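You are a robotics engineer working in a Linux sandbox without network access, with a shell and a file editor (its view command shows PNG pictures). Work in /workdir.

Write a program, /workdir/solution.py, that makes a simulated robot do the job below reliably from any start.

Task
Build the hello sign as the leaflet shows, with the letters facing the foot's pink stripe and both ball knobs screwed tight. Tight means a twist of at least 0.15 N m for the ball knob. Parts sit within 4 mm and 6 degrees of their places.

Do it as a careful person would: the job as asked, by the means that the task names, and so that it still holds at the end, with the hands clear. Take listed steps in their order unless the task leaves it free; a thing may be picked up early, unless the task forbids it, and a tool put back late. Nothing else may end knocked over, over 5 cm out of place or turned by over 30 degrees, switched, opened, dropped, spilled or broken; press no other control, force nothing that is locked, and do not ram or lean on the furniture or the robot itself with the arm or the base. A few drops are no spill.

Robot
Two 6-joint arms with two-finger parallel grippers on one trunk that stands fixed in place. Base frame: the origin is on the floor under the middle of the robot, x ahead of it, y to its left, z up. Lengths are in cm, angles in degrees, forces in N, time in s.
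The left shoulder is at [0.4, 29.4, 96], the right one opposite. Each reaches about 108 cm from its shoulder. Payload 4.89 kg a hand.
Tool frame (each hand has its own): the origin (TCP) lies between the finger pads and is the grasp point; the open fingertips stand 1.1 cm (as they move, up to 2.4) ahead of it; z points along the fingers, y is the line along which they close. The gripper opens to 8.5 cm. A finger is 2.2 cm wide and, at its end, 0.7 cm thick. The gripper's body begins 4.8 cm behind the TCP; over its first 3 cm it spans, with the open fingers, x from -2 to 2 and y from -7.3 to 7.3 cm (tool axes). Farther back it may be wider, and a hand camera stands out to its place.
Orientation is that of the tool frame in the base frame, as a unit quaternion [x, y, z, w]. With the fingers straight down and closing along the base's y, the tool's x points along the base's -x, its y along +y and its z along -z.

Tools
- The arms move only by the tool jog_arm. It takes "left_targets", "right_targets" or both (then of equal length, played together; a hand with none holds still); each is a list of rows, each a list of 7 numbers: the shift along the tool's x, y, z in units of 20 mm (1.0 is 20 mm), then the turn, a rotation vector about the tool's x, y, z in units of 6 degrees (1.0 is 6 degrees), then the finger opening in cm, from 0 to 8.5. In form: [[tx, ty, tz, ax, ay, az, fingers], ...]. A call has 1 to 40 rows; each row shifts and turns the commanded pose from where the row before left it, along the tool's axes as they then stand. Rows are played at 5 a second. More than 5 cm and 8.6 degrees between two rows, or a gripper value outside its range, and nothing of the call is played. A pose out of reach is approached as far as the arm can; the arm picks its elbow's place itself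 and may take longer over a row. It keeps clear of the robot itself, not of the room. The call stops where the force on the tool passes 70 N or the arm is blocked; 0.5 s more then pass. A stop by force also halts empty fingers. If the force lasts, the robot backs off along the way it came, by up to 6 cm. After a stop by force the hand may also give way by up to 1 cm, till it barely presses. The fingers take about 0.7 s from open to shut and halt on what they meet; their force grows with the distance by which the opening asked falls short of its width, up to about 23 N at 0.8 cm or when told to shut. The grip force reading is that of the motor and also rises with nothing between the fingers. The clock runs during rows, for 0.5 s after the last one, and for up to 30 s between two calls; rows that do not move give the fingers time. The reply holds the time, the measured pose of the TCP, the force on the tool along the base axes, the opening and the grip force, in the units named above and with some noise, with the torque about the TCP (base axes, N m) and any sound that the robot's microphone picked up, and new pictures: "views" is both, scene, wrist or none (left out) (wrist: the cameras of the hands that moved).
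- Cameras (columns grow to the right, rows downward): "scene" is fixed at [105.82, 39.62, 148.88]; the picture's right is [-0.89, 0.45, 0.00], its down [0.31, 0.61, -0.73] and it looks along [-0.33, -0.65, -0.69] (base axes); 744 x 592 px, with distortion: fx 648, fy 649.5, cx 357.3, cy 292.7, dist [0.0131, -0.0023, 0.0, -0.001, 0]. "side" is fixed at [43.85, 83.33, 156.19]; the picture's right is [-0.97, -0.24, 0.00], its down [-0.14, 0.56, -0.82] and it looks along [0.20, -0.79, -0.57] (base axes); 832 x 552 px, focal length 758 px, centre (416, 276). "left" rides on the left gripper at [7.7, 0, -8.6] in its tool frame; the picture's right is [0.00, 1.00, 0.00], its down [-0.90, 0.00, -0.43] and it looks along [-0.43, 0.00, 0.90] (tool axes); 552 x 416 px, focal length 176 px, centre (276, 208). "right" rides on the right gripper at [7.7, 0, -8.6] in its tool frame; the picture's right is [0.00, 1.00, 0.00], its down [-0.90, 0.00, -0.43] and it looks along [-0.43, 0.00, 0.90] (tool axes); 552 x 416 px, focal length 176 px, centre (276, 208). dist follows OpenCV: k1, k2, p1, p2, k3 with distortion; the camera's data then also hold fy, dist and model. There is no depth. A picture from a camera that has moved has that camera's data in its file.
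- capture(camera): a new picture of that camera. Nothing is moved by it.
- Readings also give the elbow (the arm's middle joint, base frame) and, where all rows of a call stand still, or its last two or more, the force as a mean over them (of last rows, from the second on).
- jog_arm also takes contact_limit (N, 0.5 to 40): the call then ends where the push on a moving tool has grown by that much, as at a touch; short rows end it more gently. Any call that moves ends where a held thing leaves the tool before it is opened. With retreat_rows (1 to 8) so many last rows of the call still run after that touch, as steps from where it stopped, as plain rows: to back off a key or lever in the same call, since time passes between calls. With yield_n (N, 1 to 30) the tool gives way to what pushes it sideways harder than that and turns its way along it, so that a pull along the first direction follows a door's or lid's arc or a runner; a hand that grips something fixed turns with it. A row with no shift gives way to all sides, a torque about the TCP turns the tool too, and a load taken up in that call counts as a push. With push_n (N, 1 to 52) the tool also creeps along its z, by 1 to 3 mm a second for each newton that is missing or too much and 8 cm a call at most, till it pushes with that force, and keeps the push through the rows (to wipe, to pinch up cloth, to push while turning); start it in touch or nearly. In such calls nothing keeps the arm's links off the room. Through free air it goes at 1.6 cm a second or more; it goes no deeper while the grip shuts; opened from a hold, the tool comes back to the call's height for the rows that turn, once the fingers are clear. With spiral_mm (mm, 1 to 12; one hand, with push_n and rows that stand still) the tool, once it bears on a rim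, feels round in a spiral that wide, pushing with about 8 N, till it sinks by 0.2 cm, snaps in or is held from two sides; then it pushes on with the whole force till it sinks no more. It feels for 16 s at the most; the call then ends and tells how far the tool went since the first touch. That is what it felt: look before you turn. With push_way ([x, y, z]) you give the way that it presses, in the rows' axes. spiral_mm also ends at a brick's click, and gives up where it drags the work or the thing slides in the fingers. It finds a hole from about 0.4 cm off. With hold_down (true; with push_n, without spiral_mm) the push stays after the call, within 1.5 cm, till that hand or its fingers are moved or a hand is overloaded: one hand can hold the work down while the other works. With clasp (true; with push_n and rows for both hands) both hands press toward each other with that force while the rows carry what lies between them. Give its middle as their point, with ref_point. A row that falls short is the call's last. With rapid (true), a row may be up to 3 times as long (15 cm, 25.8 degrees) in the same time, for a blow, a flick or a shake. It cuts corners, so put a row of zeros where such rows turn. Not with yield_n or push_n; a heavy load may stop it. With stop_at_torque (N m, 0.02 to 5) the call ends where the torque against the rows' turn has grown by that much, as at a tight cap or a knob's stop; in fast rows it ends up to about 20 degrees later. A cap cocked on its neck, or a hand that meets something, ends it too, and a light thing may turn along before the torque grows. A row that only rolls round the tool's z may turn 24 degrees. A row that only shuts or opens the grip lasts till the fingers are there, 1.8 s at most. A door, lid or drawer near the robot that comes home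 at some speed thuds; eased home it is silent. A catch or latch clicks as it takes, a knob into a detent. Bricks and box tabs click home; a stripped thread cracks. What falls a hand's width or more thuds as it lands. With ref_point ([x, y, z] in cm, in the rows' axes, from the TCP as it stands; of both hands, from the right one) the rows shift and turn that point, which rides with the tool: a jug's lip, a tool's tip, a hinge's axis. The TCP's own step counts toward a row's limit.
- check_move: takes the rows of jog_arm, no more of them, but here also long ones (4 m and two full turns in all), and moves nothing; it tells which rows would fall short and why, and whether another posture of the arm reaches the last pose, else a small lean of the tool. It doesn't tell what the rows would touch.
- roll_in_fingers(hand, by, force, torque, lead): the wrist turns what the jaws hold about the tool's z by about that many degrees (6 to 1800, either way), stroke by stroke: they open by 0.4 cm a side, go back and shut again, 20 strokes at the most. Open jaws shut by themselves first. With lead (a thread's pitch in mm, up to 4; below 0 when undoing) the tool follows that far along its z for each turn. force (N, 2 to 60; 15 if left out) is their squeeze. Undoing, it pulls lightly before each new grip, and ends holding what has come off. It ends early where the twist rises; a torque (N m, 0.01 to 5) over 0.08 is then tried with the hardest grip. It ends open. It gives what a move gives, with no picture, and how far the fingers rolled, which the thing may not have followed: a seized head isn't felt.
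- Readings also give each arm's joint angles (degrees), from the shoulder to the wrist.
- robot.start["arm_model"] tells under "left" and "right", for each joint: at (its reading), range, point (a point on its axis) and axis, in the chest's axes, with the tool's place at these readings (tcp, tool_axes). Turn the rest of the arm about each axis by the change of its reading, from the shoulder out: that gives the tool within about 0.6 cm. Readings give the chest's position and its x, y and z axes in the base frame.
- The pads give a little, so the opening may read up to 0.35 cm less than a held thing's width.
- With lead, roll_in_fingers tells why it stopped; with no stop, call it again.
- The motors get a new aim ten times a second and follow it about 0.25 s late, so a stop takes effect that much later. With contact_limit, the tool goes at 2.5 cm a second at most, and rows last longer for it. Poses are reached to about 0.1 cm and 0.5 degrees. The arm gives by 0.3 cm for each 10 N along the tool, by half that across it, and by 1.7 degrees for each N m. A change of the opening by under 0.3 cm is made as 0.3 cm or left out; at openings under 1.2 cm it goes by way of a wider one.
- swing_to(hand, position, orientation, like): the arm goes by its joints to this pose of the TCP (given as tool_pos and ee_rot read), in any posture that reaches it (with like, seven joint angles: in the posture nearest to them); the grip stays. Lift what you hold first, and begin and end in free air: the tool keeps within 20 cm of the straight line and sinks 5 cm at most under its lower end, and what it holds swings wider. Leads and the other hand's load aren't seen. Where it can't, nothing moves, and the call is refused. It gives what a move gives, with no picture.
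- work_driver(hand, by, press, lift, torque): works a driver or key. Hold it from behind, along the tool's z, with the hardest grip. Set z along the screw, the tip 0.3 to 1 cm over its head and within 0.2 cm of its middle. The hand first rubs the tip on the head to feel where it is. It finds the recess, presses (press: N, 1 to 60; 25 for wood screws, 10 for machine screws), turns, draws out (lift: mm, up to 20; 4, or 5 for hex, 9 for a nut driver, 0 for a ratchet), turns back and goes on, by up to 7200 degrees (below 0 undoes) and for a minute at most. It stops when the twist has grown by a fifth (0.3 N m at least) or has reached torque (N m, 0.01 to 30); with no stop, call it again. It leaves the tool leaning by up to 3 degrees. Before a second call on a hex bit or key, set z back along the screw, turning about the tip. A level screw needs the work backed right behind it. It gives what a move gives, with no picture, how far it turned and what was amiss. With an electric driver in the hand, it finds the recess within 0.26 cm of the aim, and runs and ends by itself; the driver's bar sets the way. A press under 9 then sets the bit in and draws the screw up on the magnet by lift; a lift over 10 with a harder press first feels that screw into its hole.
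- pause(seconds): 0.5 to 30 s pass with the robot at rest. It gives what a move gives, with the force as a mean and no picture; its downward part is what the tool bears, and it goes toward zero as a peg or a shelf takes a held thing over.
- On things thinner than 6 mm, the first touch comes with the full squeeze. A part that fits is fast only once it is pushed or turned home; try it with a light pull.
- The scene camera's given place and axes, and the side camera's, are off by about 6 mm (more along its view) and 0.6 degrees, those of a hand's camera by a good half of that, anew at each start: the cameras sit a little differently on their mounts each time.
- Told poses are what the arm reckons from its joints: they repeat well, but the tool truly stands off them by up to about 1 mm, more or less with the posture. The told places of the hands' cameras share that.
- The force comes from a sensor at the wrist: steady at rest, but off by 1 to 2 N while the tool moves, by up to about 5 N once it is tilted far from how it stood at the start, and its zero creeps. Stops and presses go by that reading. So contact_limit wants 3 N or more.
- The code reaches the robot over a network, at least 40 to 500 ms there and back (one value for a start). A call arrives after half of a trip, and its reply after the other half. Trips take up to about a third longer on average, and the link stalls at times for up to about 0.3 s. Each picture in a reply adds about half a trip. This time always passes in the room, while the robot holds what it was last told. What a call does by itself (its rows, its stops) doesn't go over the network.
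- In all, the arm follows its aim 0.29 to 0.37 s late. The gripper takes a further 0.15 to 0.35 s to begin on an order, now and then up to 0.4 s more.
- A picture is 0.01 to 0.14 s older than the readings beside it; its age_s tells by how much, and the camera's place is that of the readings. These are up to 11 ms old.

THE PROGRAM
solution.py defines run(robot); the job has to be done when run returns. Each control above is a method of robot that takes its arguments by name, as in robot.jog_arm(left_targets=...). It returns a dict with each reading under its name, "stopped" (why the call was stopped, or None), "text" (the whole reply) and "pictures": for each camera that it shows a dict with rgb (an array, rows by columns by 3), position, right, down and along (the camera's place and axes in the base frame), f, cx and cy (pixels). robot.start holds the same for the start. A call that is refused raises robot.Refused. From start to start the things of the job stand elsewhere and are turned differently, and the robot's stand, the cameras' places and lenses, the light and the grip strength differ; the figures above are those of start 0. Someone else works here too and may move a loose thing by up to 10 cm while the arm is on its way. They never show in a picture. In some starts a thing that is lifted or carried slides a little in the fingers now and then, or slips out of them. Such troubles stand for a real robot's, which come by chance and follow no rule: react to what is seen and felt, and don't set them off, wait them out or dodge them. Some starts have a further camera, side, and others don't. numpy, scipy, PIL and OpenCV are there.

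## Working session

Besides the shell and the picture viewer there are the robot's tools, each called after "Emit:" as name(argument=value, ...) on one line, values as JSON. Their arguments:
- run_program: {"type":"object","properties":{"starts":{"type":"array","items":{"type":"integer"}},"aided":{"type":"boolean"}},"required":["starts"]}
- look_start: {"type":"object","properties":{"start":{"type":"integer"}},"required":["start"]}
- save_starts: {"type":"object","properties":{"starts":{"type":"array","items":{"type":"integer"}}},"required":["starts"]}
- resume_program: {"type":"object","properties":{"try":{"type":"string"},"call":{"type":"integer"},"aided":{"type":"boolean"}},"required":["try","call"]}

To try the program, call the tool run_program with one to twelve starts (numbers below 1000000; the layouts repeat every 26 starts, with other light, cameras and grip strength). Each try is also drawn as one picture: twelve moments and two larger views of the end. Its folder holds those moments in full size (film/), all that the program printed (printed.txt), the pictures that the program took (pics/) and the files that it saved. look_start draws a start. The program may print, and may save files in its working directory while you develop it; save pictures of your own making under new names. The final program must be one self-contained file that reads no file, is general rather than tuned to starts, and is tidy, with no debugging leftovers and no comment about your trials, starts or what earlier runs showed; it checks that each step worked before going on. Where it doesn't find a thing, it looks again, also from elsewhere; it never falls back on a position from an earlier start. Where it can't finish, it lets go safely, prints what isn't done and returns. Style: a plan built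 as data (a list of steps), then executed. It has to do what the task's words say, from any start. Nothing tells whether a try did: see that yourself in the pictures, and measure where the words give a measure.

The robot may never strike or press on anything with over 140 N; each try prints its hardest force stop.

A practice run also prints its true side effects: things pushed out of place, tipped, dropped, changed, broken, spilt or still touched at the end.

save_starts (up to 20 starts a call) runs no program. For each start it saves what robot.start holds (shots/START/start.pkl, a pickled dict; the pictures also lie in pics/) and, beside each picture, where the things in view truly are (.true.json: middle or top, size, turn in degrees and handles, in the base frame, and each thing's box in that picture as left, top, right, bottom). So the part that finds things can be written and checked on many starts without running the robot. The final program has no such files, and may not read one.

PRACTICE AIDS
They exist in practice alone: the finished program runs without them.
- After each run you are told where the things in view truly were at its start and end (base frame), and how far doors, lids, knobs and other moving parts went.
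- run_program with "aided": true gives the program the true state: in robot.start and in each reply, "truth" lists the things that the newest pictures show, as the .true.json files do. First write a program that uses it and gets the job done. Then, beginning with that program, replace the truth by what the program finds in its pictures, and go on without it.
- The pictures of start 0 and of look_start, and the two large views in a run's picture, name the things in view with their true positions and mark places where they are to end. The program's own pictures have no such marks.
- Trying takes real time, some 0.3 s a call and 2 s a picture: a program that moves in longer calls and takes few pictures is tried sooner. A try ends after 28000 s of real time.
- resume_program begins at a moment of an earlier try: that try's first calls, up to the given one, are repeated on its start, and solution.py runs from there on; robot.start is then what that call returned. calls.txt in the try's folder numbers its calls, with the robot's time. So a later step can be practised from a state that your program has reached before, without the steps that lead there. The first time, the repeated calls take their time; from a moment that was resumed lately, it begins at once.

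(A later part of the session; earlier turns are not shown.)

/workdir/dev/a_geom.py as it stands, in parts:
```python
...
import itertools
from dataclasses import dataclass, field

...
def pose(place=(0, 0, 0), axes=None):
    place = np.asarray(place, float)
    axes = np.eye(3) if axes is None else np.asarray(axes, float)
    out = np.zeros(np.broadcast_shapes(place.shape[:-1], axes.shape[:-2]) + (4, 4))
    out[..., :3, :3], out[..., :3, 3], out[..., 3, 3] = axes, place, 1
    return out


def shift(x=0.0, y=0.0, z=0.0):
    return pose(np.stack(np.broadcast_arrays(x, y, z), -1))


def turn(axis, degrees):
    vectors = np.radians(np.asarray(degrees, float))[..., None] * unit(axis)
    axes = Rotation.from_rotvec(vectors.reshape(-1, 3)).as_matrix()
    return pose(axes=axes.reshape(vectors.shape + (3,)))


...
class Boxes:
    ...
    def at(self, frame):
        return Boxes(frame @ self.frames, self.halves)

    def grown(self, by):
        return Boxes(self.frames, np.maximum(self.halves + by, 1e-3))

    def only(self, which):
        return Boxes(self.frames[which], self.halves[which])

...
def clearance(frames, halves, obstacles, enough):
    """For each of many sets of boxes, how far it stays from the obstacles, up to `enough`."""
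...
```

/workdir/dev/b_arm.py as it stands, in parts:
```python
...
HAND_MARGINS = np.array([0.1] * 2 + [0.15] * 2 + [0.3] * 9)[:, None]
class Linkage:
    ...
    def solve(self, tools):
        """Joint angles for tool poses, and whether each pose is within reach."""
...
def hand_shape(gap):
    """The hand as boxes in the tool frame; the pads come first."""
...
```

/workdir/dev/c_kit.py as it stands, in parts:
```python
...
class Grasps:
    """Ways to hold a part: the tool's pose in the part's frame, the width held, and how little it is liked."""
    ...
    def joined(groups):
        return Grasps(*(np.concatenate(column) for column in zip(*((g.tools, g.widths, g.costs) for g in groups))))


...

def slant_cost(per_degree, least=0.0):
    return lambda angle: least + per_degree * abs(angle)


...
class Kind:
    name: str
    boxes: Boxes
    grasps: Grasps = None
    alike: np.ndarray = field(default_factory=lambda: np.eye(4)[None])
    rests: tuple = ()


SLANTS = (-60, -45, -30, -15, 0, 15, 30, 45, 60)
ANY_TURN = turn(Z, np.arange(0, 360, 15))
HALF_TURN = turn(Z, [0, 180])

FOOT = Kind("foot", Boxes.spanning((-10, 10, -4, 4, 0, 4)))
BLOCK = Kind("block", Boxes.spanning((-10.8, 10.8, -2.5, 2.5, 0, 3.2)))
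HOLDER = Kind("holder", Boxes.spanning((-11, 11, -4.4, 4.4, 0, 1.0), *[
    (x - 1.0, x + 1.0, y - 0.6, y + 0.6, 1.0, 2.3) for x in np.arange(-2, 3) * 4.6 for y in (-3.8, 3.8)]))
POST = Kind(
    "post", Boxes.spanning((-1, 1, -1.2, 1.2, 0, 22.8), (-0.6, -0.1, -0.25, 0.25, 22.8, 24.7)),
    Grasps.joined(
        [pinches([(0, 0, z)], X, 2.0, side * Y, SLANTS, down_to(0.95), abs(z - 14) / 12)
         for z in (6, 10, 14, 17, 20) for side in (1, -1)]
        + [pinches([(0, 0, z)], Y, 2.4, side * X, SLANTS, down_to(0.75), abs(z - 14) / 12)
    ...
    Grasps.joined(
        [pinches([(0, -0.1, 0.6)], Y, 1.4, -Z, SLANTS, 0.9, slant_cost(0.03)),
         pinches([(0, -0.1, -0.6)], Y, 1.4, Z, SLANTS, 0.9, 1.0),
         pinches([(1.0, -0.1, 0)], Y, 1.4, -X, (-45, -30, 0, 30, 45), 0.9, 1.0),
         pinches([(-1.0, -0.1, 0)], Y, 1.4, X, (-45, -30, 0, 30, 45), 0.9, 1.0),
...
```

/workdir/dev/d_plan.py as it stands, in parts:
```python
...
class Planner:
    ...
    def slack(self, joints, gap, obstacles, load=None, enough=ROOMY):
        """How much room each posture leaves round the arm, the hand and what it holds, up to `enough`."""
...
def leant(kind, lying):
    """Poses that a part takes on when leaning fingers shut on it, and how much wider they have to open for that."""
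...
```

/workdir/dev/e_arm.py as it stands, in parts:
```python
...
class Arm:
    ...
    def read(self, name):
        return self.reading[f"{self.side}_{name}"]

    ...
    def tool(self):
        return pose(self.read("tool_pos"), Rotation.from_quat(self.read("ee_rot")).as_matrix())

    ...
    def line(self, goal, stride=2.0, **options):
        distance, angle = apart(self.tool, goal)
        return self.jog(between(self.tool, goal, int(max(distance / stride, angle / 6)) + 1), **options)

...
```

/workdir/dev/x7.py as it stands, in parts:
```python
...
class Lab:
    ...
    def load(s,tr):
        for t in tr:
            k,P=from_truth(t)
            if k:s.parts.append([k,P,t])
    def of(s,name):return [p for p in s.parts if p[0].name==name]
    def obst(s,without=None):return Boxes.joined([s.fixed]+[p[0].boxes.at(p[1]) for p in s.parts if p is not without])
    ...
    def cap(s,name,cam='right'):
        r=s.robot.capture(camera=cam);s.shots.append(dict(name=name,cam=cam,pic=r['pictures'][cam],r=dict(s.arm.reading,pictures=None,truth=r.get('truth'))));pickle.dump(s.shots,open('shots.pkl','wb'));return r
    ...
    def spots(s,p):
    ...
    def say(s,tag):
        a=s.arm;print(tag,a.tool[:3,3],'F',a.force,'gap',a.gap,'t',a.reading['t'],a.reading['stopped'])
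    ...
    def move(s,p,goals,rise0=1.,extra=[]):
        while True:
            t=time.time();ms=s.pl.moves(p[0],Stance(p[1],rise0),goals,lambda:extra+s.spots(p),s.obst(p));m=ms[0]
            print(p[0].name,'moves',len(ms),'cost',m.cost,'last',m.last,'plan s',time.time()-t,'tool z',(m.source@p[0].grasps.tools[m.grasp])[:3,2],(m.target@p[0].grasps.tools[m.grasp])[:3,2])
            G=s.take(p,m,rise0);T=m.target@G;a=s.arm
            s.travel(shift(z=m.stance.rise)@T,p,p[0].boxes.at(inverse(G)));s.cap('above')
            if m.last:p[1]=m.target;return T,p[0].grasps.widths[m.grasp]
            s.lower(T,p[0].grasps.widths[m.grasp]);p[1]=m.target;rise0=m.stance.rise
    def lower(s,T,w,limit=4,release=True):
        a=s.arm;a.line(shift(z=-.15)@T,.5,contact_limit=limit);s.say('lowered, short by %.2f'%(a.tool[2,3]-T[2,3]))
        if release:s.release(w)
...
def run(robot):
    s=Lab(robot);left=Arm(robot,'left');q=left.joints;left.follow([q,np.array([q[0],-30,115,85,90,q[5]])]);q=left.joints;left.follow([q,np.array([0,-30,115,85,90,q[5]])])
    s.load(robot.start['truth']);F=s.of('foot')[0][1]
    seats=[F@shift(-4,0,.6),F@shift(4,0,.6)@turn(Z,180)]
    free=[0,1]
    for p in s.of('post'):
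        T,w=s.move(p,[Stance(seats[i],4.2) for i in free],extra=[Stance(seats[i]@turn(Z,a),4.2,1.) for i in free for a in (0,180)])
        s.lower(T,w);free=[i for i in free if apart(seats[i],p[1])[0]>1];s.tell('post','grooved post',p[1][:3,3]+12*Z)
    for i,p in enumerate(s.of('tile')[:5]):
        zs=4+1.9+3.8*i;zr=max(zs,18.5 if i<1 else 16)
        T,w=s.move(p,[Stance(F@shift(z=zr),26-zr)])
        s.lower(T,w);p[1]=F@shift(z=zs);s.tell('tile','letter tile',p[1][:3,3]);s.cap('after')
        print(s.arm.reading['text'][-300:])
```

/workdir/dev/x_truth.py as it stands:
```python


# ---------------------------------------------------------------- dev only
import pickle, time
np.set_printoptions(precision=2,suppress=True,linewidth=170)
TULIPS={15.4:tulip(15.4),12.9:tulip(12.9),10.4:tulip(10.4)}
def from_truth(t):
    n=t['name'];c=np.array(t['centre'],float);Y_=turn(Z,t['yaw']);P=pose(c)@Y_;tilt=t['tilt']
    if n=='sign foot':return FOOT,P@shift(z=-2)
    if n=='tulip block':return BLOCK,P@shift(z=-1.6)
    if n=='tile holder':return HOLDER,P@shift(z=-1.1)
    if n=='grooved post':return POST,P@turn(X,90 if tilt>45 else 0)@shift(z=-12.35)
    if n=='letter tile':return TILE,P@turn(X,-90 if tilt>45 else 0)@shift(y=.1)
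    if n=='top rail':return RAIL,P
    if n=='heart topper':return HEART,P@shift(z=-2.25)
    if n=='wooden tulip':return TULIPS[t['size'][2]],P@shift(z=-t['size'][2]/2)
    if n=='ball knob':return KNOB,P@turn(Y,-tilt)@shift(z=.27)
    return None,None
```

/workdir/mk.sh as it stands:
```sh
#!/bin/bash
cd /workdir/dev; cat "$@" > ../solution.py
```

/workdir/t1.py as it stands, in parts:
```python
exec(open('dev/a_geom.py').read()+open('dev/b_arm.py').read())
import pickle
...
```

```bash
cd /workdir; python - <<'EOF'
s=open('dev/c_kit.py').read()
s=s.replace('''    rests: tuple = ()

''','''    rests: tuple = ()

    def __post_init__(self):
        if self.grasps is not None:
            hands = [hand_shape(width + 0.2).at(tool) for tool, width in zip(self.grasps.tools, self.grasps.widths)]
            room = clearance(np.array([hand.frames for hand in hands]), np.array([hand.halves for hand in hands]),
                             self.boxes, 1)
            self.grasps = Grasps(*(column[room > 0.05] for column in astuple(self.grasps)))

''')
s=s.replace("zip(*((g.tools, g.widths, g.costs) for g in groups))","zip(*map(astuple, groups))")
s=s.replace("Y, 1.4, -Z, SLANTS, 0.9, slant_cost(0.03))","Y, 1.4, -Z, SLANTS, by_slant(-0.015, 1.0), by_slant(0.03))")
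s=s.replace("Y, 1.4, Z, SLANTS, 0.9, 1.0)","Y, 1.4, Z, SLANTS, by_slant(-0.015, 1.0), 1.0)")
s=s.replace("(-45, -30, 0, 30, 45), 0.9, 1.0)","(-45, -30, 0, 30, 45), 0.7, 1.0)")
s=s.replace("slant_cost","by_slant").replace("def by_slant(per_degree, least=0.0):\n    return lambda angle: least +","def by_slant(per_degree, straight=0.0):\n    return lambda angle: straight +")
open('dev/c_kit.py','w').write(s)
s=open('dev/a_geom.py').read()
s=s.replace("import dataclass, field","import astuple, dataclass, field")
open('dev/a_geom.py','w').write(s)
EOF
./mk.sh a_geom.py b_arm.py c_kit.py d_plan.py e_arm.py x_truth.py x7.py
python - <<'EOF'
exec(open('/workdir/solution.py').read())
s=pickle.load(open('/workdir/shots/0/start.pkl','rb'))
import json
class R: start=s
lab=Lab(R);lab.load(json.load(open('/workdir/shots/0/pics/000_scene.true.json'))['things'])
F=lab.of('foot')[0][1];seats=[F@shift(-4,0,.6),F@shift(4,0,.6)@turn(Z,180)]
p=lab.of('post')[0]
poses,w=leant(POST,p[1])
ob=lab.obst(p)
for P,wi in zip(poses[0],w):
    T=P@POST.grasps.tools;q,ok=lab.arm.linkage.solve(T);ok&=(T[:,2,2]<0)&(POST.grasps.widths==2)
    print(wi,ok.sum())
    for g in np.flatnonzero(ok):
        h=hand_shape(round(3.2+wi,1)).grown(HAND_MARGINS).at(T[g])
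        c=[(i,j) for i in range(13) for j in range(len(ob.frames)) if clearance(h.frames[None,i:i+1],h.halves[i:i+1],ob.only([j]),1)[0]<0]
        print('  ',g,T[g][:3,3],T[g][:3,2],lab.pl.slack(q[g:g+1],3.2+wi,ob),c[:6])
EOF
```

```text
0.0 19
   13 [ 94.56 -16.98  76.73] [ 0.01  0.71 -0.71] [-1.11] [(3, 7), (5, 7), (7, 7), (8, 7), (12, 8)]
   14 [ 94.56 -16.98  76.73] [ 0.01  0.71 -0.71] [-1.11] [(2, 7), (4, 7), (6, 7), (8, 7)]
   15 [ 94.57 -16.42  76.89] [ 0.01  0.5  -0.87] [-0.95] [(3, 7), (5, 7), (7, 7), (8, 7)]
   16 [ 94.57 -16.42  76.89] [ 0.01  0.5  -0.87] [-0.95] [(2, 7), (4, 7), (6, 7), (8, 7)]
   17 [ 94.58 -15.9   76.86] [ 0.    0.26 -0.97] [-0.45] [(5, 7), (7, 7), (8, 7)]
   18 [ 94.58 -15.9   76.86] [ 0.    0.26 -0.97] [-0.45] [(4, 7), (6, 7), (8, 7)]
   39 [ 94.63 -12.98  76.73] [ 0.01  0.71 -0.71] [-1.57] [(5, 7), (7, 7), (8, 7)]
   40 [ 94.63 -12.98  76.73] [ 0.01  0.71 -0.71] [-1.57] [(4, 7), (6, 7), (8, 7)]
   41 [ 94.64 -12.42  76.89] [ 0.01  0.5  -0.87] [-0.95] [(5, 7), (7, 7)]
   42 [ 94.64 -12.42  76.89] [ 0.01  0.5  -0.87] [-0.95] [(4, 7), (6, 7)]
   43 [ 94.65 -11.9   76.86] [ 0.    0.26 -0.97] [-0.45] [(5, 7), (7, 7)]
   44 [ 94.65 -11.9   76.86] [ 0.    0.26 -0.97] [-0.45] [(4, 7), (6, 7)]
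   65 [94.7  -8.98 76.73] [ 0.01  0.71 -0.71] [-0.9] [(4, 7), (6, 7)]
   66 [94.71 -8.43 76.89] [ 0.01  0.5  -0.87] [-0.29] [(5, 7), (7, 7)]
   67 [94.71 -8.43 76.89] [ 0.01  0.5  -0.87] [-0.29] [(4, 7), (6, 7)]
   91 [94.75 -5.98 76.73] [ 0.01  0.71 -0.71] [-0.49] [(2, 14), (4, 15), (8, 15)]
   92 [94.76 -5.43 76.89] [ 0.01  0.5  -0.87] [-0.54] [(3, 14), (5, 14), (5, 15), (8, 15)]
   93 [94.76 -5.43 76.89] [ 0.01  0.5  -0.87] [-0.54] [(2, 14), (4, 14), (4, 15), (8, 15)]
   119 [94.81 -2.98 76.73] [ 0.01  0.71 -0.71] [-1.44] [(2, 14), (4, 14), (4, 15), (6, 14), (6, 15), (8, 14)]
0.5 51
   13 [ 93.56 -16.96  77.44] [ 0.3   0.7  -0.65] [-2.32] [(1, 7), (3, 7), (5, 7), (7, 7), (8, 7), (12, 8)]
   14 [ 93.56 -16.96  77.44] [ 0.3   0.7  -0.65] [-2.32] [(0, 7), (2, 7), (4, 7), (6, 7), (8, 7)]
   15 [ 93.51 -16.41  77.59] [ 0.36  0.49 -0.79] [-2.36] [(1, 7), (3, 7), (5, 7), (7, 7), (8, 7)]
   16 [ 93.51 -16.41  77.59] [ 0.36  0.49 -0.79] [-2.36] [(0, 7), (2, 7), (4, 7), (6, 7), (8, 7)]
   17 [ 93.53 -15.88  77.56] [ 0.4   0.25 -0.88] [-1.9] [(1, 7), (3, 7), (5, 7), (7, 7), (8, 7)]
   18 [ 93.53 -15.88  77.56] [ 0.4   0.25 -0.88] [-1.9] [(0, 7), (2, 7), (4, 7), (6, 7), (8, 7)]
   19 [ 93.62 -15.43  77.38] [ 0.41 -0.01 -0.91] [-1.64] [(1, 7), (3, 7), (5, 7), (7, 7), (8, 7)]
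   20 [ 93.62 -15.43  77.38] [ 0.41 -0.01 -0.91] [-1.64] [(0, 7), (2, 7), (4, 7), (6, 7), (8, 7)]
   21 [ 93.54 -14.98  77.56] [ 0.39 -0.27 -0.88] [-1.9] [(1, 7), (3, 7), (5, 7), (7, 7), (8, 7)]
   22 [ 93.54 -14.98  77.56] [ 0.39 -0.27 -0.88] [-1.9] [(0, 7), (2, 7), (4, 7), (6, 7), (8, 7)]
   23 [ 93.54 -14.46  77.59] [ 0.34 -0.51 -0.79] [-2.36] [(1, 7), (3, 7), (5, 7), (7, 7), (8, 7)]
   24 [ 93.54 -14.46  77.59] [ 0.34 -0.51 -0.79] [-2.36] [(0, 7), (2, 7), (4, 7), (6, 7), (8, 7)]
   39 [ 93.63 -12.97  77.44] [ 0.3   0.7  -0.65] [-3.] [(1, 7), (3, 7), (5, 7), (7, 7), (8, 7), (9, 7)]
   40 [ 93.63 -12.97  77.44] [ 0.3   0.7  -0.65] [-3.] [(0, 7), (2, 7), (4, 7), (6, 7), (8, 7), (9, 7)]
   41 [ 93.58 -12.41  77.59] [ 0.36  0.49 -0.79] [-2.36] [(3, 7), (5, 7), (7, 7), (8, 7)]
   42 [ 93.58 -12.41  77.59] [ 0.36  0.49 -0.79] [-2.36] [(2, 7), (4, 7), (6, 7), (8, 7)]
   43 [ 93.6  -11.88  77.56] [ 0.4   0.25 -0.88] [-1.9] [(3, 7), (5, 7), (7, 7), (8, 7)]
   44 [ 93.6  -11.88  77.56] [ 0.4   0.25 -0.88] [-1.9] [(2, 7), (4, 7), (6, 7), (8, 7)]
   45 [ 93.69 -11.43  77.38] [ 0.41 -0.01 -0.91] [-1.64] [(3, 7), (5, 7), (7, 7), (8, 7)]
   46 [ 93.69 -11.43  77.38] [ 0.41 -0.01 -0.91] [-1.64] [(2, 7), (4, 7), (6, 7), (8, 7)]
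   47 [ 93.61 -10.99  77.56] [ 0.39 -0.27 -0.88] [-1.36] [(3, 7), (5, 7), (7, 7), (8, 7)]
   48 [ 93.61 -10.99  77.56] [ 0.39 -0.27 -0.88] [-1.36] [(2, 7), (4, 7), (6, 7), (8, 7)]
   49 [ 93.61 -10.46  77.59] [ 0.34 -0.51 -0.79] [-0.54] [(5, 7), (7, 7), (8, 7), (8, 15)]
   50 [ 93.61 -10.46  77.59] [ 0.34 -0.51 -0.79] [-0.54] [(4, 7), (6, 7), (8, 7), (8, 15)]
   65 [93.7  -8.97 77.44] [ 0.3   0.7  -0.65] [-2.26] [(0, 14), (2, 15), (4, 7), (6, 7), (8, 7), (9, 7)]
   66 [93.65 -8.41 77.59] [ 0.36  0.49 -0.79] [-0.83] [(1, 14), (1, 15), (3, 15), (5, 7), (7, 7), (8, 7)]
   67 [93.65 -8.41 77.59] [ 0.36  0.49 -0.79] [-0.83] [(0, 14), (0, 15), (2, 15), (4, 7), (6, 7), (8, 7)]
   68 [93.67 -7.88 77.56] [ 0.4   0.25 -0.88] [-0.6] [(1, 14), (1, 15), (3, 15), (5, 15), (8, 7)]
   69 [93.67 -7.88 77.56] [ 0.4   0.25 -0.88] [-0.6] [(0, 14), (0, 15), (2, 15), (4, 15), (8, 7)]
   70 [93.76 -7.43 77.38] [ 0.41 -0.01 -0.91] [-0.76] [(1, 14), (1, 15), (3, 15), (5, 14), (5, 15), (8, 14)]
   71 [93.76 -7.43 77.38] [ 0.41 -0.01 -0.91] [-0.76] [(0, 14), (0, 15), (2, 15), (4, 14), (4, 15), (8, 14)]
   72 [93.68 -6.99 77.56] [ 0.39 -0.27 -0.88] [-1.14] [(1, 14), (1, 15), (3, 14), (3, 15), (5, 14), (5, 15)]
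   73 [93.68 -6.99 77.56] [ 0.39 -0.27 -0.88] [-1.14] [(0, 14), (0, 15), (2, 14), (2, 15), (4, 14), (4, 15)]
   91 [93.76 -5.97 77.44] [ 0.3   0.7  -0.65] [-1.57] [(0, 14), (0, 15), (2, 14), (2, 15), (4, 14), (4, 15)]
   92 [93.7  -5.41 77.59] [ 0.36  0.49 -0.79] [-1.57] [(1, 14), (1, 15), (3, 14), (3, 15), (5, 14), (5, 15)]
   93 [93.7  -5.41 77.59] [ 0.36  0.49 -0.79] [-1.57] [(0, 14), (0, 15), (2, 14), (2, 15), (4, 14), (4, 15)]
   94 [93.72 -4.88 77.56] [ 0.4   0.25 -0.88] [-1.57] [(1, 14), (1, 15), (3, 14), (3, 15), (5, 14), (5, 15)]
   95 [93.72 -4.88 77.56] [ 0.4   0.25 -0.88] [-1.57] [(0, 14), (0, 15), (2, 14), (2, 15), (4, 14), (4, 15)]
   96 [93.81 -4.43 77.38] [ 0.41 -0.01 -0.91] [-1.57] [(1, 14), (1, 15), (3, 14), (3, 15), (5, 14), (5, 15)]
   97 [93.81 -4.43 77.38] [ 0.41 -0.01 -0.91] [-1.57] [(0, 14), (0, 15), (2, 14), (2, 15), (4, 14), (4, 15)]
   98 [93.74 -3.99 77.56] [ 0.39 -0.27 -0.88] [-1.57] [(1, 14), (1, 15), (3, 14), (3, 15), (5, 14), (5, 15)]
   99 [93.74 -3.99 77.56] [ 0.39 -0.27 -0.88] [-1.57] [(0, 14), (0, 15), (2, 14), (2, 15), (4, 14), (4, 15)]
   119 [93.81 -2.97 77.44] [ 0.3   0.7  -0.65] [-2.07] [(0, 14), (0, 15), (2, 14), (2, 15), (4, 14), (4, 15)]
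   120 [93.75 -2.41 77.59] [ 0.36  0.49 -0.79] [-1.57] [(1, 14), (1, 15), (3, 14), (3, 15), (5, 14), (5, 15)]
   121 [93.75 -2.41 77.59] [ 0.36  0.49 -0.79] [-1.57] [(0, 14), (0, 15), (2, 14), (2, 15), (4, 14), (4, 15)]
   122 [93.77 -1.88 77.56] [ 0.4   0.25 -0.88] [-1.57] [(1, 14), (1, 15), (3, 14), (3, 15), (5, 14), (5, 15)]
   123 [93.77 -1.88 77.56] [ 0.4   0.25 -0.88] [-1.57] [(0, 14), (0, 15), (2, 14), (2, 15), (4, 14), (4, 15)]
   124 [93.86 -1.43 77.38] [ 0.41 -0.01 -0.91] [-1.57] [(1, 14), (1, 15), (3, 14), (3, 15), (5, 14), (5, 15)]
   125 [93.86 -1.43 77.38] [ 0.41 -0.01 -0.91] [-1.57] [(0, 14), (0, 15), (2, 14), (2, 15), (4, 14), (4, 15)]
   126 [93.79 -0.99 77.56] [ 0.39 -0.27 -0.88] [-1.57] [(1, 14), (1, 15), (3, 14), (3, 15), (5, 14), (5, 15)]
   127 [93.79 -0.99 77.56] [ 0.39 -0.27 -0.88] [-1.57] [(0, 14), (0, 15), (2, 14), (2, 15), (4, 14), (4, 15)]
0.3 45
   13 [ 93.97 -16.97  77.27] [ 0.21  0.7  -0.68] [-1.85] [(1, 7), (3, 7), (5, 7), (7, 7), (8, 7), (12, 8)]
   14 [ 93.97 -16.97  77.27] [ 0.21  0.7  -0.68] [-1.85] [(0, 7), (2, 7), (4, 7), (6, 7), (8, 7)]
   15 [ 93.94 -16.41  77.42] [ 0.25  0.5  -0.83] [-1.82] [(1, 7), (3, 7), (5, 7), (7, 7), (8, 7)]
   16 [ 93.94 -16.41  77.42] [ 0.25  0.5  -0.83] [-1.82] [(0, 7), (2, 7), (4, 7), (6, 7), (8, 7)]
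   17 [ 93.95 -15.88  77.39] [ 0.27  0.25 -0.93] [-1.34] [(1, 7), (3, 7), (5, 7), (7, 7), (8, 7)]
   18 [ 93.95 -15.88  77.39] [ 0.27  0.25 -0.93] [-1.34] [(0, 7), (2, 7), (4, 7), (6, 7), (8, 7)]
   19 [ 94.02 -15.44  77.2 ] [ 0.28 -0.   -0.96] [-1.07] [(1, 7), (3, 7), (5, 7), (7, 7), (8, 7)]
   20 [ 94.02 -15.44  77.2 ] [ 0.28 -0.   -0.96] [-1.07] [(0, 7), (2, 7), (4, 7), (6, 7), (8, 7)]
   21 [ 93.97 -14.99  77.39] [ 0.26 -0.26 -0.93] [-1.34] [(3, 7), (5, 7), (7, 7), (8, 7)]
   22 [ 93.97 -14.99  77.39] [ 0.26 -0.26 -0.93] [-1.34] [(2, 7), (4, 7), (6, 7), (8, 7)]
   23 [ 93.97 -14.46  77.42] [ 0.23 -0.5  -0.83] [-1.82] [(3, 7), (5, 7), (7, 7), (8, 7)]
   24 [ 93.97 -14.46  77.42] [ 0.23 -0.5  -0.83] [-1.82] [(2, 7), (4, 7), (6, 7), (8, 7)]
   39 [ 94.04 -12.97  77.27] [ 0.21  0.7  -0.68] [-2.49] [(3, 7), (5, 7), (7, 7), (8, 7), (9, 7)]
   40 [ 94.04 -12.97  77.27] [ 0.21  0.7  -0.68] [-2.49] [(2, 7), (4, 7), (6, 7), (8, 7), (9, 7)]
   41 [ 94.01 -12.41  77.42] [ 0.25  0.5  -0.83] [-1.82] [(3, 7), (5, 7), (7, 7), (8, 7)]
   42 [ 94.01 -12.41  77.42] [ 0.25  0.5  -0.83] [-1.82] [(2, 7), (4, 7), (6, 7), (8, 7)]
   43 [ 94.02 -11.88  77.39] [ 0.27  0.25 -0.93] [-1.34] [(5, 7), (7, 7), (8, 7)]
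   44 [ 94.02 -11.88  77.39] [ 0.27  0.25 -0.93] [-1.34] [(4, 7), (6, 7), (8, 7)]
   45 [ 94.09 -11.44  77.2 ] [ 0.28 -0.   -0.96] [-1.07] [(5, 7), (7, 7), (8, 7)]
   46 [ 94.09 -11.44  77.2 ] [ 0.28 -0.   -0.96] [-1.07] [(4, 7), (6, 7), (8, 7)]
   47 [ 94.04 -10.99  77.39] [ 0.26 -0.26 -0.93] [-0.82] [(5, 7), (7, 7), (8, 7)]
   48 [ 94.04 -10.99  77.39] [ 0.26 -0.26 -0.93] [-0.82] [(4, 7), (6, 7), (8, 7)]
   65 [94.11 -8.97 77.27] [ 0.21  0.7  -0.68] [-1.85] [(2, 15), (4, 7), (6, 7), (8, 7), (9, 7)]
   66 [94.08 -8.41 77.42] [ 0.25  0.5  -0.83] [-0.58] [(3, 15), (5, 7), (7, 7), (8, 7)]
   67 [94.08 -8.41 77.42] [ 0.25  0.5  -0.83] [-0.58] [(2, 15), (4, 7), (6, 7), (8, 7)]
   68 [94.09 -7.89 77.39] [ 0.27  0.25 -0.93] [-0.38] [(3, 15)]
   69 [94.09 -7.89 77.39] [ 0.27  0.25 -0.93] [-0.38] [(2, 15)]
   70 [94.16 -7.44 77.2 ] [ 0.28 -0.   -0.96] [-0.53] [(1, 14), (3, 15), (5, 14), (5, 15), (8, 14), (8, 15)]
   71 [94.16 -7.44 77.2 ] [ 0.28 -0.   -0.96] [-0.53] [(0, 14), (2, 15), (4, 14), (4, 15), (8, 14), (8, 15)]
   72 [94.11 -6.99 77.39] [ 0.26 -0.26 -0.93] [-0.77] [(1, 14), (3, 14), (3, 15), (5, 14), (5, 15), (8, 14)]
   73 [94.11 -6.99 77.39] [ 0.26 -0.26 -0.93] [-0.77] [(0, 14), (2, 14), (2, 15), (4, 14), (4, 15), (8, 14)]
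   91 [94.16 -5.97 77.27] [ 0.21  0.7  -0.68] [-0.99] [(0, 14), (2, 14), (2, 15), (4, 14), (4, 15), (8, 15)]
   92 [94.13 -5.41 77.42] [ 0.25  0.5  -0.83] [-0.99] [(1, 14), (3, 14), (3, 15), (5, 14), (5, 15), (8, 14)]
   93 [94.13 -5.41 77.42] [ 0.25  0.5  -0.83] [-0.99] [(0, 14), (2, 14), (2, 15), (4, 14), (4, 15), (8, 14)]
   94 [94.14 -4.89 77.39] [ 0.27  0.25 -0.93] [-0.99] [(1, 14), (3, 14), (3, 15), (5, 14), (5, 15), (8, 14)]
   95 [94.14 -4.89 77.39] [ 0.27  0.25 -0.93] [-0.99] [(0, 14), (2, 14), (2, 15), (4, 14), (4, 15), (8, 14)]
   96 [94.21 -4.44 77.2 ] [ 0.28 -0.   -0.96] [-0.99] [(1, 14), (3, 14), (3, 15), (5, 14), (5, 15), (8, 14)]
   97 [94.21 -4.44 77.2 ] [ 0.28 -0.   -0.96] [-0.99] [(0, 14), (2, 14), (2, 15), (4, 14), (4, 15), (8, 14)]
   119 [94.21 -2.97 77.27] [ 0.21  0.7  -0.68] [-1.92] [(0, 14), (2, 14), (2, 15), (4, 14), (4, 15), (6, 14)]
   120 [94.18 -2.42 77.42] [ 0.25  0.5  -0.83] [-1.23] [(1, 14), (3, 14), (3, 15), (5, 14), (5, 15), (7, 14)]
   121 [94.18 -2.42 77.42] [ 0.25  0.5  -0.83] [-1.23] [(0, 14), (2, 14), (2, 15), (4, 14), (4, 15), (6, 14)]
   122 [94.2  -1.89 77.39] [ 0.27  0.25 -0.93] [-0.99] [(1, 14), (3, 14), (3, 15), (5, 14), (5, 15), (8, 14)]
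   123 [94.2  -1.89 77.39] [ 0.27  0.25 -0.93] [-0.99] [(0, 14), (2, 14), (2, 15), (4, 14), (4, 15), (8, 14)]
   124 [94.26 -1.44 77.2 ] [ 0.28 -0.   -0.96] [-0.99] [(1, 14), (3, 14), (3, 15), (5, 14), (5, 15), (8, 14)]
   125 [94.26 -1.44 77.2 ] [ 0.28 -0.   -0.96] [-0.99] [(0, 14), (2, 14), (2, 15), (4, 14), (4, 15), (8, 14)]
0.2 35
   13 [ 94.31 -16.98  77.02] [ 0.11  0.71 -0.7 ] [-1.46] [(3, 7), (5, 7), (7, 7), (8, 7), (12, 8)]
   14 [ 94.31 -16.98  77.02] [ 0.11  0.71 -0.7 ] [-1.46] [(2, 7), (4, 7), (6, 7), (8, 7)]
   15 [ 94.29 -16.42  77.18] [ 0.13  0.5  -0.86] [-1.36] [(3, 7), (5, 7), (7, 7), (8, 7)]
   16 [ 94.29 -16.42  77.18] [ 0.13  0.5  -0.86] [-1.36] [(2, 7), (4, 7), (6, 7), (8, 7)]
   17 [ 94.31 -15.89  77.15] [ 0.14  0.26 -0.96] [-0.86] [(3, 7), (5, 7), (7, 7), (8, 7)]
   18 [ 94.31 -15.89  77.15] [ 0.14  0.26 -0.96] [-0.86] [(2, 7), (4, 7), (6, 7), (8, 7)]
   19 [ 94.34 -15.44  76.95] [ 0.14 -0.   -0.99] [-0.58] [(3, 7), (5, 7), (7, 7), (8, 7)]
   20 [ 94.34 -15.44  76.95] [ 0.14 -0.   -0.99] [-0.58] [(2, 7), (4, 7), (6, 7), (8, 7)]
   21 [ 94.32 -15.    77.15] [ 0.13 -0.26 -0.96] [-0.86] [(5, 7), (7, 7), (8, 7)]
   22 [ 94.32 -15.    77.15] [ 0.13 -0.26 -0.96] [-0.86] [(4, 7), (6, 7), (8, 7)]
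   39 [ 94.38 -12.98  77.02] [ 0.11  0.71 -0.7 ] [-2.05] [(5, 7), (7, 7), (8, 7)]
   40 [ 94.38 -12.98  77.02] [ 0.11  0.71 -0.7 ] [-2.05] [(4, 7), (6, 7), (8, 7)]
   41 [ 94.36 -12.42  77.18] [ 0.13  0.5  -0.86] [-1.36] [(5, 7), (7, 7), (8, 7)]
   42 [ 94.36 -12.42  77.18] [ 0.13  0.5  -0.86] [-1.36] [(4, 7), (6, 7), (8, 7)]
   43 [ 94.38 -11.89  77.15] [ 0.14  0.26 -0.96] [-0.86] [(5, 7), (7, 7), (8, 7)]
   44 [ 94.38 -11.89  77.15] [ 0.14  0.26 -0.96] [-0.86] [(4, 7), (6, 7), (8, 7)]
   45 [ 94.41 -11.45  76.95] [ 0.14 -0.   -0.99] [-0.58] [(5, 7), (7, 7), (8, 7)]
   46 [ 94.41 -11.45  76.95] [ 0.14 -0.   -0.99] [-0.58] [(4, 7), (6, 7), (8, 7)]
   65 [94.45 -8.98 77.02] [ 0.11  0.71 -0.7 ] [-1.47] [(4, 7), (6, 7)]
   66 [94.43 -8.42 77.18] [ 0.13  0.5  -0.86] [-0.45] [(5, 7), (7, 7)]
   67 [94.43 -8.42 77.18] [ 0.13  0.5  -0.86] [-0.45] [(4, 7), (6, 7)]
   68 [94.45 -7.89 77.15] [ 0.14  0.26 -0.96] [-0.03] [(3, 15)]
   69 [94.45 -7.89 77.15] [ 0.14  0.26 -0.96] [-0.03] [(2, 15)]
   70 [94.48 -7.45 76.95] [ 0.14 -0.   -0.99] [-0.23] [(3, 15), (5, 14), (5, 15)]
   71 [94.48 -7.45 76.95] [ 0.14 -0.   -0.99] [-0.23] [(2, 15), (4, 14), (4, 15)]
   91 [94.5  -5.98 77.02] [ 0.11  0.71 -0.7 ] [-0.64] [(2, 14), (2, 15), (4, 14), (4, 15), (8, 15)]
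   92 [94.49 -5.42 77.18] [ 0.13  0.5  -0.86] [-0.73] [(3, 14), (3, 15), (5, 14), (5, 15), (8, 14), (8, 15)]
   93 [94.49 -5.42 77.18] [ 0.13  0.5  -0.86] [-0.73] [(2, 14), (2, 15), (4, 14), (4, 15), (8, 14), (8, 15)]
   94 [94.5  -4.89 77.15] [ 0.14  0.26 -0.96] [-0.49] [(3, 14), (3, 15), (5, 14), (5, 15), (8, 14), (8, 15)]
   95 [94.5  -4.89 77.15] [ 0.14  0.26 -0.96] [-0.49] [(2, 14), (2, 15), (4, 14), (4, 15), (8, 14), (8, 15)]
   119 [94.55 -2.98 77.02] [ 0.11  0.71 -0.7 ] [-1.71] [(2, 14), (2, 15), (4, 14), (4, 15), (6, 14), (6, 15)]
   120 [94.54 -2.42 77.18] [ 0.13  0.5  -0.86] [-1.01] [(3, 14), (3, 15), (5, 14), (5, 15), (7, 14), (7, 15)]
   121 [94.54 -2.42 77.18] [ 0.13  0.5  -0.86] [-1.01] [(2, 14), (2, 15), (4, 14), (4, 15), (6, 14), (6, 15)]
   122 [94.55 -1.89 77.15] [ 0.14  0.26 -0.96] [-0.51] [(3, 14), (3, 15), (5, 14), (5, 15), (8, 14), (8, 15)]
   123 [94.55 -1.89 77.15] [ 0.14  0.26 -0.96] [-0.51] [(2, 14), (2, 15), (4, 14), (4, 15), (8, 14), (8, 15)]
0.2 4
   13 [ 94.82 -16.99  77.02] [-0.09  0.71 -0.7 ] [-1.04] [(5, 7), (12, 8)]
   14 [ 94.82 -16.99  77.02] [-0.09  0.71 -0.7 ] [-0.36] [(4, 7)]
   39 [ 94.89 -12.99  77.02] [-0.09  0.71 -0.7 ] [-0.78] [(5, 7), (7, 7)]
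   40 [ 94.89 -12.99  77.02] [-0.09  0.71 -0.7 ] [-0.78] [(4, 7), (6, 7)]
0.3 0
0.5 0
```

```bash
cd /workdir; python - <<'EOF'
s=open('dev/x7.py').read()
s=s.replace("    free=[0,1]\n","""    free=[0,1]
    p=s.of('tile')[2];T,w=s.move(p,[x for x in s.spots(p) if x.pose[2,2]>.9]);s.lower(T,w)
""")
open('dev/x7.py','w').write(s)
EOF
./mk.sh a_geom.py b_arm.py c_kit.py d_plan.py e_arm.py x_truth.py x7.py
```

```text
(no output)
```

Emit:
run_program(starts=[0], aided=true)

```text
start 0: the program crashed; ended at 99 s after 61 calls; force stops 0; side effects: sg post0 on the floor; picture: runs/012_start0/film.png
truly, at the start (base frame, cm): sign foot middle [81.0, -16.6, 76.0], turned 12.0 degrees; grooved post middle [94.7, -9.1, 75.2], turned 179.0 degrees; grooved post middle [95.5, -41.9, 75.2], turned 0.0 degrees; letter tile middle [64.5, -18.0, 75.9], turned 99.0 degrees; letter tile middle [67.3, -27.7, 75.9], turned 105.0 degrees; letter tile middle [91.1, -3.5, 75.9], turned 89.0 degrees; letter tile middle [80.2, -28.1, 75.9], turned -84.0 degrees; letter tile middle [74.1, 12.6, 75.9], turned 170.0 degrees; top rail middle [86.7, -31.2, 74.6], turned 79.0 degrees; heart topper middle [68.5, -52.1, 78.3], turned -82.0 degrees; wooden tulip middle [67.9, -46.5, 82.3], turned -82.0 degrees; wooden tulip middle [66.3, -35.6, 79.8], turned -82.0 degrees; wooden tulip middle [67.0, -41.1, 81.1], turned -82.0 degrees; ball knob middle [78.0, -48.2, 75.3], turned 141.0 degrees; ball knob middle [76.3, -39.8, 75.3], turned -51.0 degrees; tile holder middle [77.5, -4.0, 75.1], turned -90.0 degrees
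truly, at the end (base frame, cm): sign foot middle [81.0, -16.6, 76.0], turned 12.0 degrees; grooved post middle [54.9, -0.1, 17.1], turned -152.0 degrees; grooved post middle [95.5, -41.9, 75.2], turned 0.0 degrees; letter tile middle [64.5, -18.0, 75.9], turned 99.0 degrees; letter tile middle [67.3, -27.7, 75.9], turned 105.0 degrees; letter tile middle [64.8, -2.1, 76.6], turned -150.0 degrees; letter tile middle [80.2, -28.1, 75.9], turned -84.0 degrees; letter tile middle [74.1, 12.6, 75.9], turned 170.0 degrees; top rail middle [86.7, -31.2, 74.6], turned 79.0 degrees; heart topper middle [68.5, -52.1, 78.3], turned -82.0 degrees; wooden tulip middle [67.9, -46.5, 82.3], turned -82.0 degrees; wooden tulip middle [66.3, -35.6, 79.8], turned -82.0 degrees; wooden tulip middle [67.0, -41.1, 81.1], turned -82.0 degrees; ball knob middle [78.0, -48.2, 75.3], turned 141.0 degrees; ball knob middle [76.3, -39.8, 75.3], turned -51.0 degrees; hexagon bead middle [71.5, 25.2, 76.3], turned -90.0 degrees
tile moves 6 cost 1.842411052482691 last True plan s 0.36450624465942383 tool z [ 0.26 -0.   -0.97] [-0.13  0.22 -0.97]
took tile [90.64 -3.5  77.03] F [0.18 0.11 1.25] gap 7.45 t 25.7 None
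lowered, short by 0.99 [65.46 -2.57 78.03] F [-0.3  0.3  0.4] gap 7.45 t 39.2 stopped in row 2 (right hand): the force on the tool changed by as much as was asked; the commanded pose now lies on the row's line, as far along as the tool got
post moves 40 cost 11.426606456565116 last False plan s 0.11762881278991699 tool z [ 0.14  0.26 -0.96] [ 0.   -0.26 -0.97]
took post [94.54 -7.85 77.24] F [-0.07  0.44  0.3 ] gap 2.01 t 58.5 None
lowered, short by 0.26 [65.35 14.15 77.12] F [-1.1 -1.3  5.2] gap 2.01 t 74.7 stopped in row 3 (right hand): the force on the tool changed by as much as was asked; the commanded pose now lies on the row's line, as far along as the tool got
post moves 23 cost 2.5307910267405114 last True plan s 0.023801088333129883 tool z [ 0.    0.71 -0.71] [ 0.15 -0.69 -0.71]
took post [65.31 12.17 76.74] F [-0.57  1.09 -0.05] gap 2.01 t 96.1 None
Traceback (most recent call last):
  File "solution.py", line 724, in run
    T,w=s.move(p,[Stance(seats[i],4.2) for i in free],extra=[Stance(seats[i]@turn(Z,a),4.2,1.) for i in free for a in (0,180)])
        ~~~~~~^^^^^^^^^^^^^^^^^^^^^^^^^^^^^^^^^^^^^^^^^^^^^^^^^^^^^^^^^^^^^^^^^^^^^^^^^^^^^^^^^^^^^^^^^^^^^^^^^^^^^^^^^^^^^^^^^
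  File "solution.py", line 704, in move
    s.travel(shift(z=m.stance.rise)@T,p,p[0].boxes.at(inverse(G)));s.cap('above')
    ~~~~~~~~^^^^^^^^^^^^^^^^^^^^^^^^^^^^^^^^^^^^^^^^^^^^^^^^^^^^^^
  File "solution.py", line 674, in travel
    s.arm.follow(path);s.arm.settle(T)
    ~~~~~~~~~~~~^^^^^^
  File "solution.py", line 632, in follow
    raise Trouble(f"the arm did not get through ({stopped})")
<run_path>.Trouble: the arm did not get through (stopped in row 5 (right hand): the held thing left the tool; the commanded pose is now the measured one)
```

View /workdir/runs/012_start0/film.png

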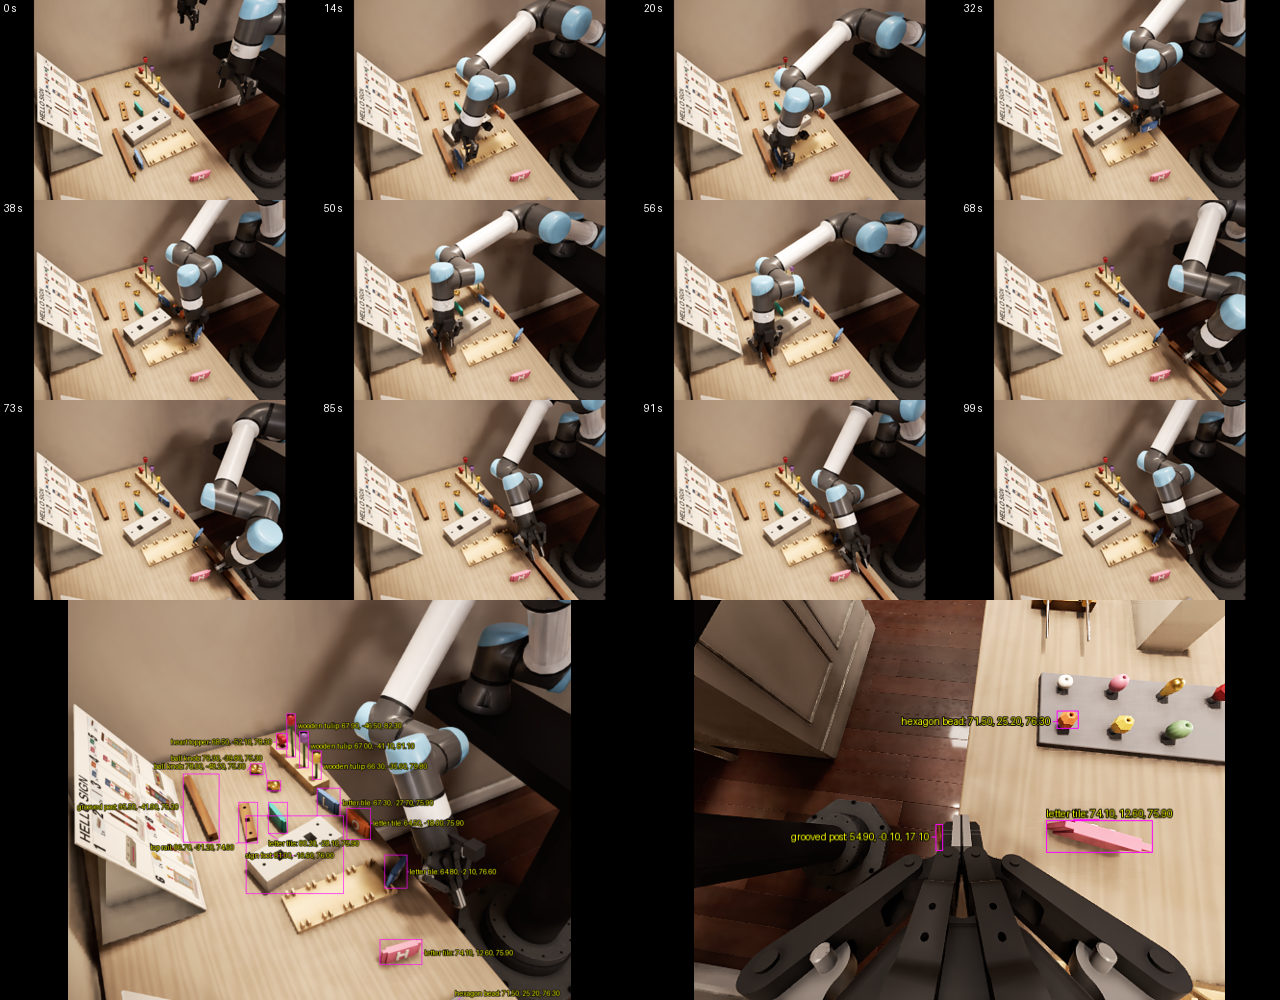

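```bash
cd /workdir; tail -12 runs/012_start0/calls.txt | cut -c1-260; ls runs/012_start0/film
```

```text
50 85.2 s jog_arm
51 86.3 s jog_arm
52 87.3 s jog_arm
53 88.3 s jog_arm
54 88.5 s capture
55 91.2 s jog_arm
56 92.2 s jog_arm
57 93.2 s jog_arm
58 94.3 s jog_arm
59 96.1 s jog_arm
60 97.1 s jog_arm
61 99.2 s jog_arm
00_0s.png
01_14s.png
02_20s.png
03_32s.png
04_38s.png
05_50s.png
06_56s.png
07_68s.png
08_73s.png
09_85s.png
10_91s.png
11_99s.png
```

```bash
cd /workdir; sed -i 's/if n==.tile holder.:return HOLDER,P@shift(z=-1.1)/if n=="tile holder":return HOLDER,P@shift(z=-1.1)@turn(Z,90)/' dev/x_truth.py
sed -n '1,/^def run/p' dev/x7.py | head -n -1 > dev/x_lab.py; sed -n '/^def run/,$p' dev/x7.py > dev/x7b.py; mv dev/x7b.py dev/x7.py
cat > dev/x8.py <<'EOF'
def run(robot):
    s=Lab(robot);a=s.arm;a.opening=0
    for i in range(6):
        a.line(shift(z=1.5)@a.tool);s.say('up');print([(t['centre'],t['yaw'],t['tilt']) for t in s.cap('x')['truth'] if t['name']=='grooved post'])
    for i in range(4):
        a.line(a.tool@turn(Y,6));s.say('turn');print([(t['centre'],t['yaw'],t['tilt']) for t in s.cap('x')['truth'] if t['name']=='grooved post'])
EOF
./mk.sh a_geom.py b_arm.py c_kit.py d_plan.py e_arm.py x_truth.py x_lab.py x8.py
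```

```text
(no output)
```

Emit:
resume_program(try="012_start0", call=59, aided=true)

```text
start 0: the program ran to its end; ended at 110 s after 20 calls; force stops 0; side effects: none; picture: runs/013_start0/film.png
truly, at the start (base frame, cm): sign foot middle [81.0, -16.6, 76.0], turned 12.0 degrees; grooved post middle [94.7, -9.1, 75.2], turned 179.0 degrees; grooved post middle [95.5, -41.9, 75.2], turned 0.0 degrees; letter tile middle [64.5, -18.0, 75.9], turned 99.0 degrees; letter tile middle [67.3, -27.7, 75.9], turned 105.0 degrees; letter tile middle [91.1, -3.5, 75.9], turned 89.0 degrees; letter tile middle [80.2, -28.1, 75.9], turned -84.0 degrees; letter tile middle [74.1, 12.6, 75.9], turned 170.0 degrees; top rail middle [86.7, -31.2, 74.6], turned 79.0 degrees; heart topper middle [68.5, -52.1, 78.3], turned -82.0 degrees; wooden tulip middle [67.9, -46.5, 82.3], turned -82.0 degrees; wooden tulip middle [66.3, -35.6, 79.8], turned -82.0 degrees; wooden tulip middle [67.0, -41.1, 81.1], turned -82.0 degrees; ball knob middle [78.0, -48.2, 75.3], turned 141.0 degrees; ball knob middle [76.3, -39.8, 75.3], turned -51.0 degrees; tile holder middle [77.5, -4.0, 75.1], turned -90.0 degrees
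truly, at the end (base frame, cm): sign foot middle [81.0, -16.6, 76.0], turned 12.0 degrees; grooved post middle [64.7, 14.9, 75.2], turned -5.0 degrees; grooved post middle [95.5, -41.9, 75.2], turned 0.0 degrees; letter tile middle [64.5, -18.0, 75.9], turned 99.0 degrees; letter tile middle [67.3, -27.7, 75.9], turned 105.0 degrees; letter tile middle [64.8, -2.1, 76.6], turned -150.0 degrees; letter tile middle [80.2, -28.1, 75.9], turned -84.0 degrees; letter tile middle [74.1, 12.6, 75.9], turned 170.0 degrees; top rail middle [86.7, -31.2, 74.6], turned 79.0 degrees; heart topper middle [68.5, -52.1, 78.3], turned -82.0 degrees; wooden tulip middle [67.9, -46.5, 82.3], turned -82.0 degrees; wooden tulip middle [66.3, -35.6, 79.8], turned -82.0 degrees; wooden tulip middle [67.0, -41.1, 81.1], turned -82.0 degrees; ball knob middle [78.0, -48.2, 75.3], turned 141.0 degrees; ball knob middle [76.3, -39.8, 75.3], turned -51.0 degrees; hexagon bead middle [71.5, 25.2, 76.3], turned -90.0 degrees
up [65.33 12.18 78.23] F [-1.1  0.3 -1.5] gap 2.01 t 97.1 None
[([65.3, 15.5, 76.7], 0.0, 90), ([95.5, -41.9, 75.2], 0.0, 90)]
up [65.33 12.19 79.71] F [-0.9  1.4 -1.7] gap 2.01 t 98.4 None
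[([65.3, 15.5, 78.2], 0.0, 90), ([95.5, -41.9, 75.2], 0.0, 90)]
up [65.36 12.18 81.19] F [-1.   1.4 -1. ] gap 2.01 t 99.7 None
[([65.3, 15.5, 79.7], 0.0, 90), ([95.5, -41.9, 75.2], 0.0, 90)]
up [65.35 12.18 82.72] F [-0.4  1.  -1.1] gap 0.0 t 101.2 stopped in row 1 (right hand): the held thing left the tool; the commanded pose is now the measured one
[([64.7, 14.9, 75.2], -5.0, 90), ([95.5, -41.9, 75.2], 0.0, 90)]
up [65.33 12.19 84.24] F [-0.4  0.4 -1.1] gap 0.0 t 102.5 None
[([64.7, 14.9, 75.2], -5.0, 90), ([95.5, -41.9, 75.2], 0.0, 90)]
up [65.34 12.17 85.72] F [-0.6  0.9 -0.8] gap 0.0 t 103.8 None
[([64.7, 14.9, 75.2], -5.0, 90), ([95.5, -41.9, 75.2], 0.0, 90)]
turn [65.35 12.21 85.77] F [-0.8  1.6 -1.4] gap 0.0 t 105.3 None
[([64.7, 14.9, 75.2], -5.0, 90), ([95.5, -41.9, 75.2], 0.0, 90)]
turn [65.31 12.17 85.73] F [-0.7  0.9 -0.6] gap 0.0 t 106.8 None
[([64.7, 14.9, 75.2], -5.0, 90), ([95.5, -41.9, 75.2], 0.0, 90)]
turn [65.37 12.18 85.77] F [-1.1  1.6 -0.9] gap 0.0 t 108.5 None
[([64.7, 14.9, 75.2], -5.0, 90), ([95.5, -41.9, 75.2], 0.0, 90)]
turn [65.33 12.19 85.78] F [-0.8  1.5 -0.8] gap 0.0 t 109.9 None
[([64.7, 14.9, 75.2], -5.0, 90), ([95.5, -41.9, 75.2], 0.0, 90)]
```

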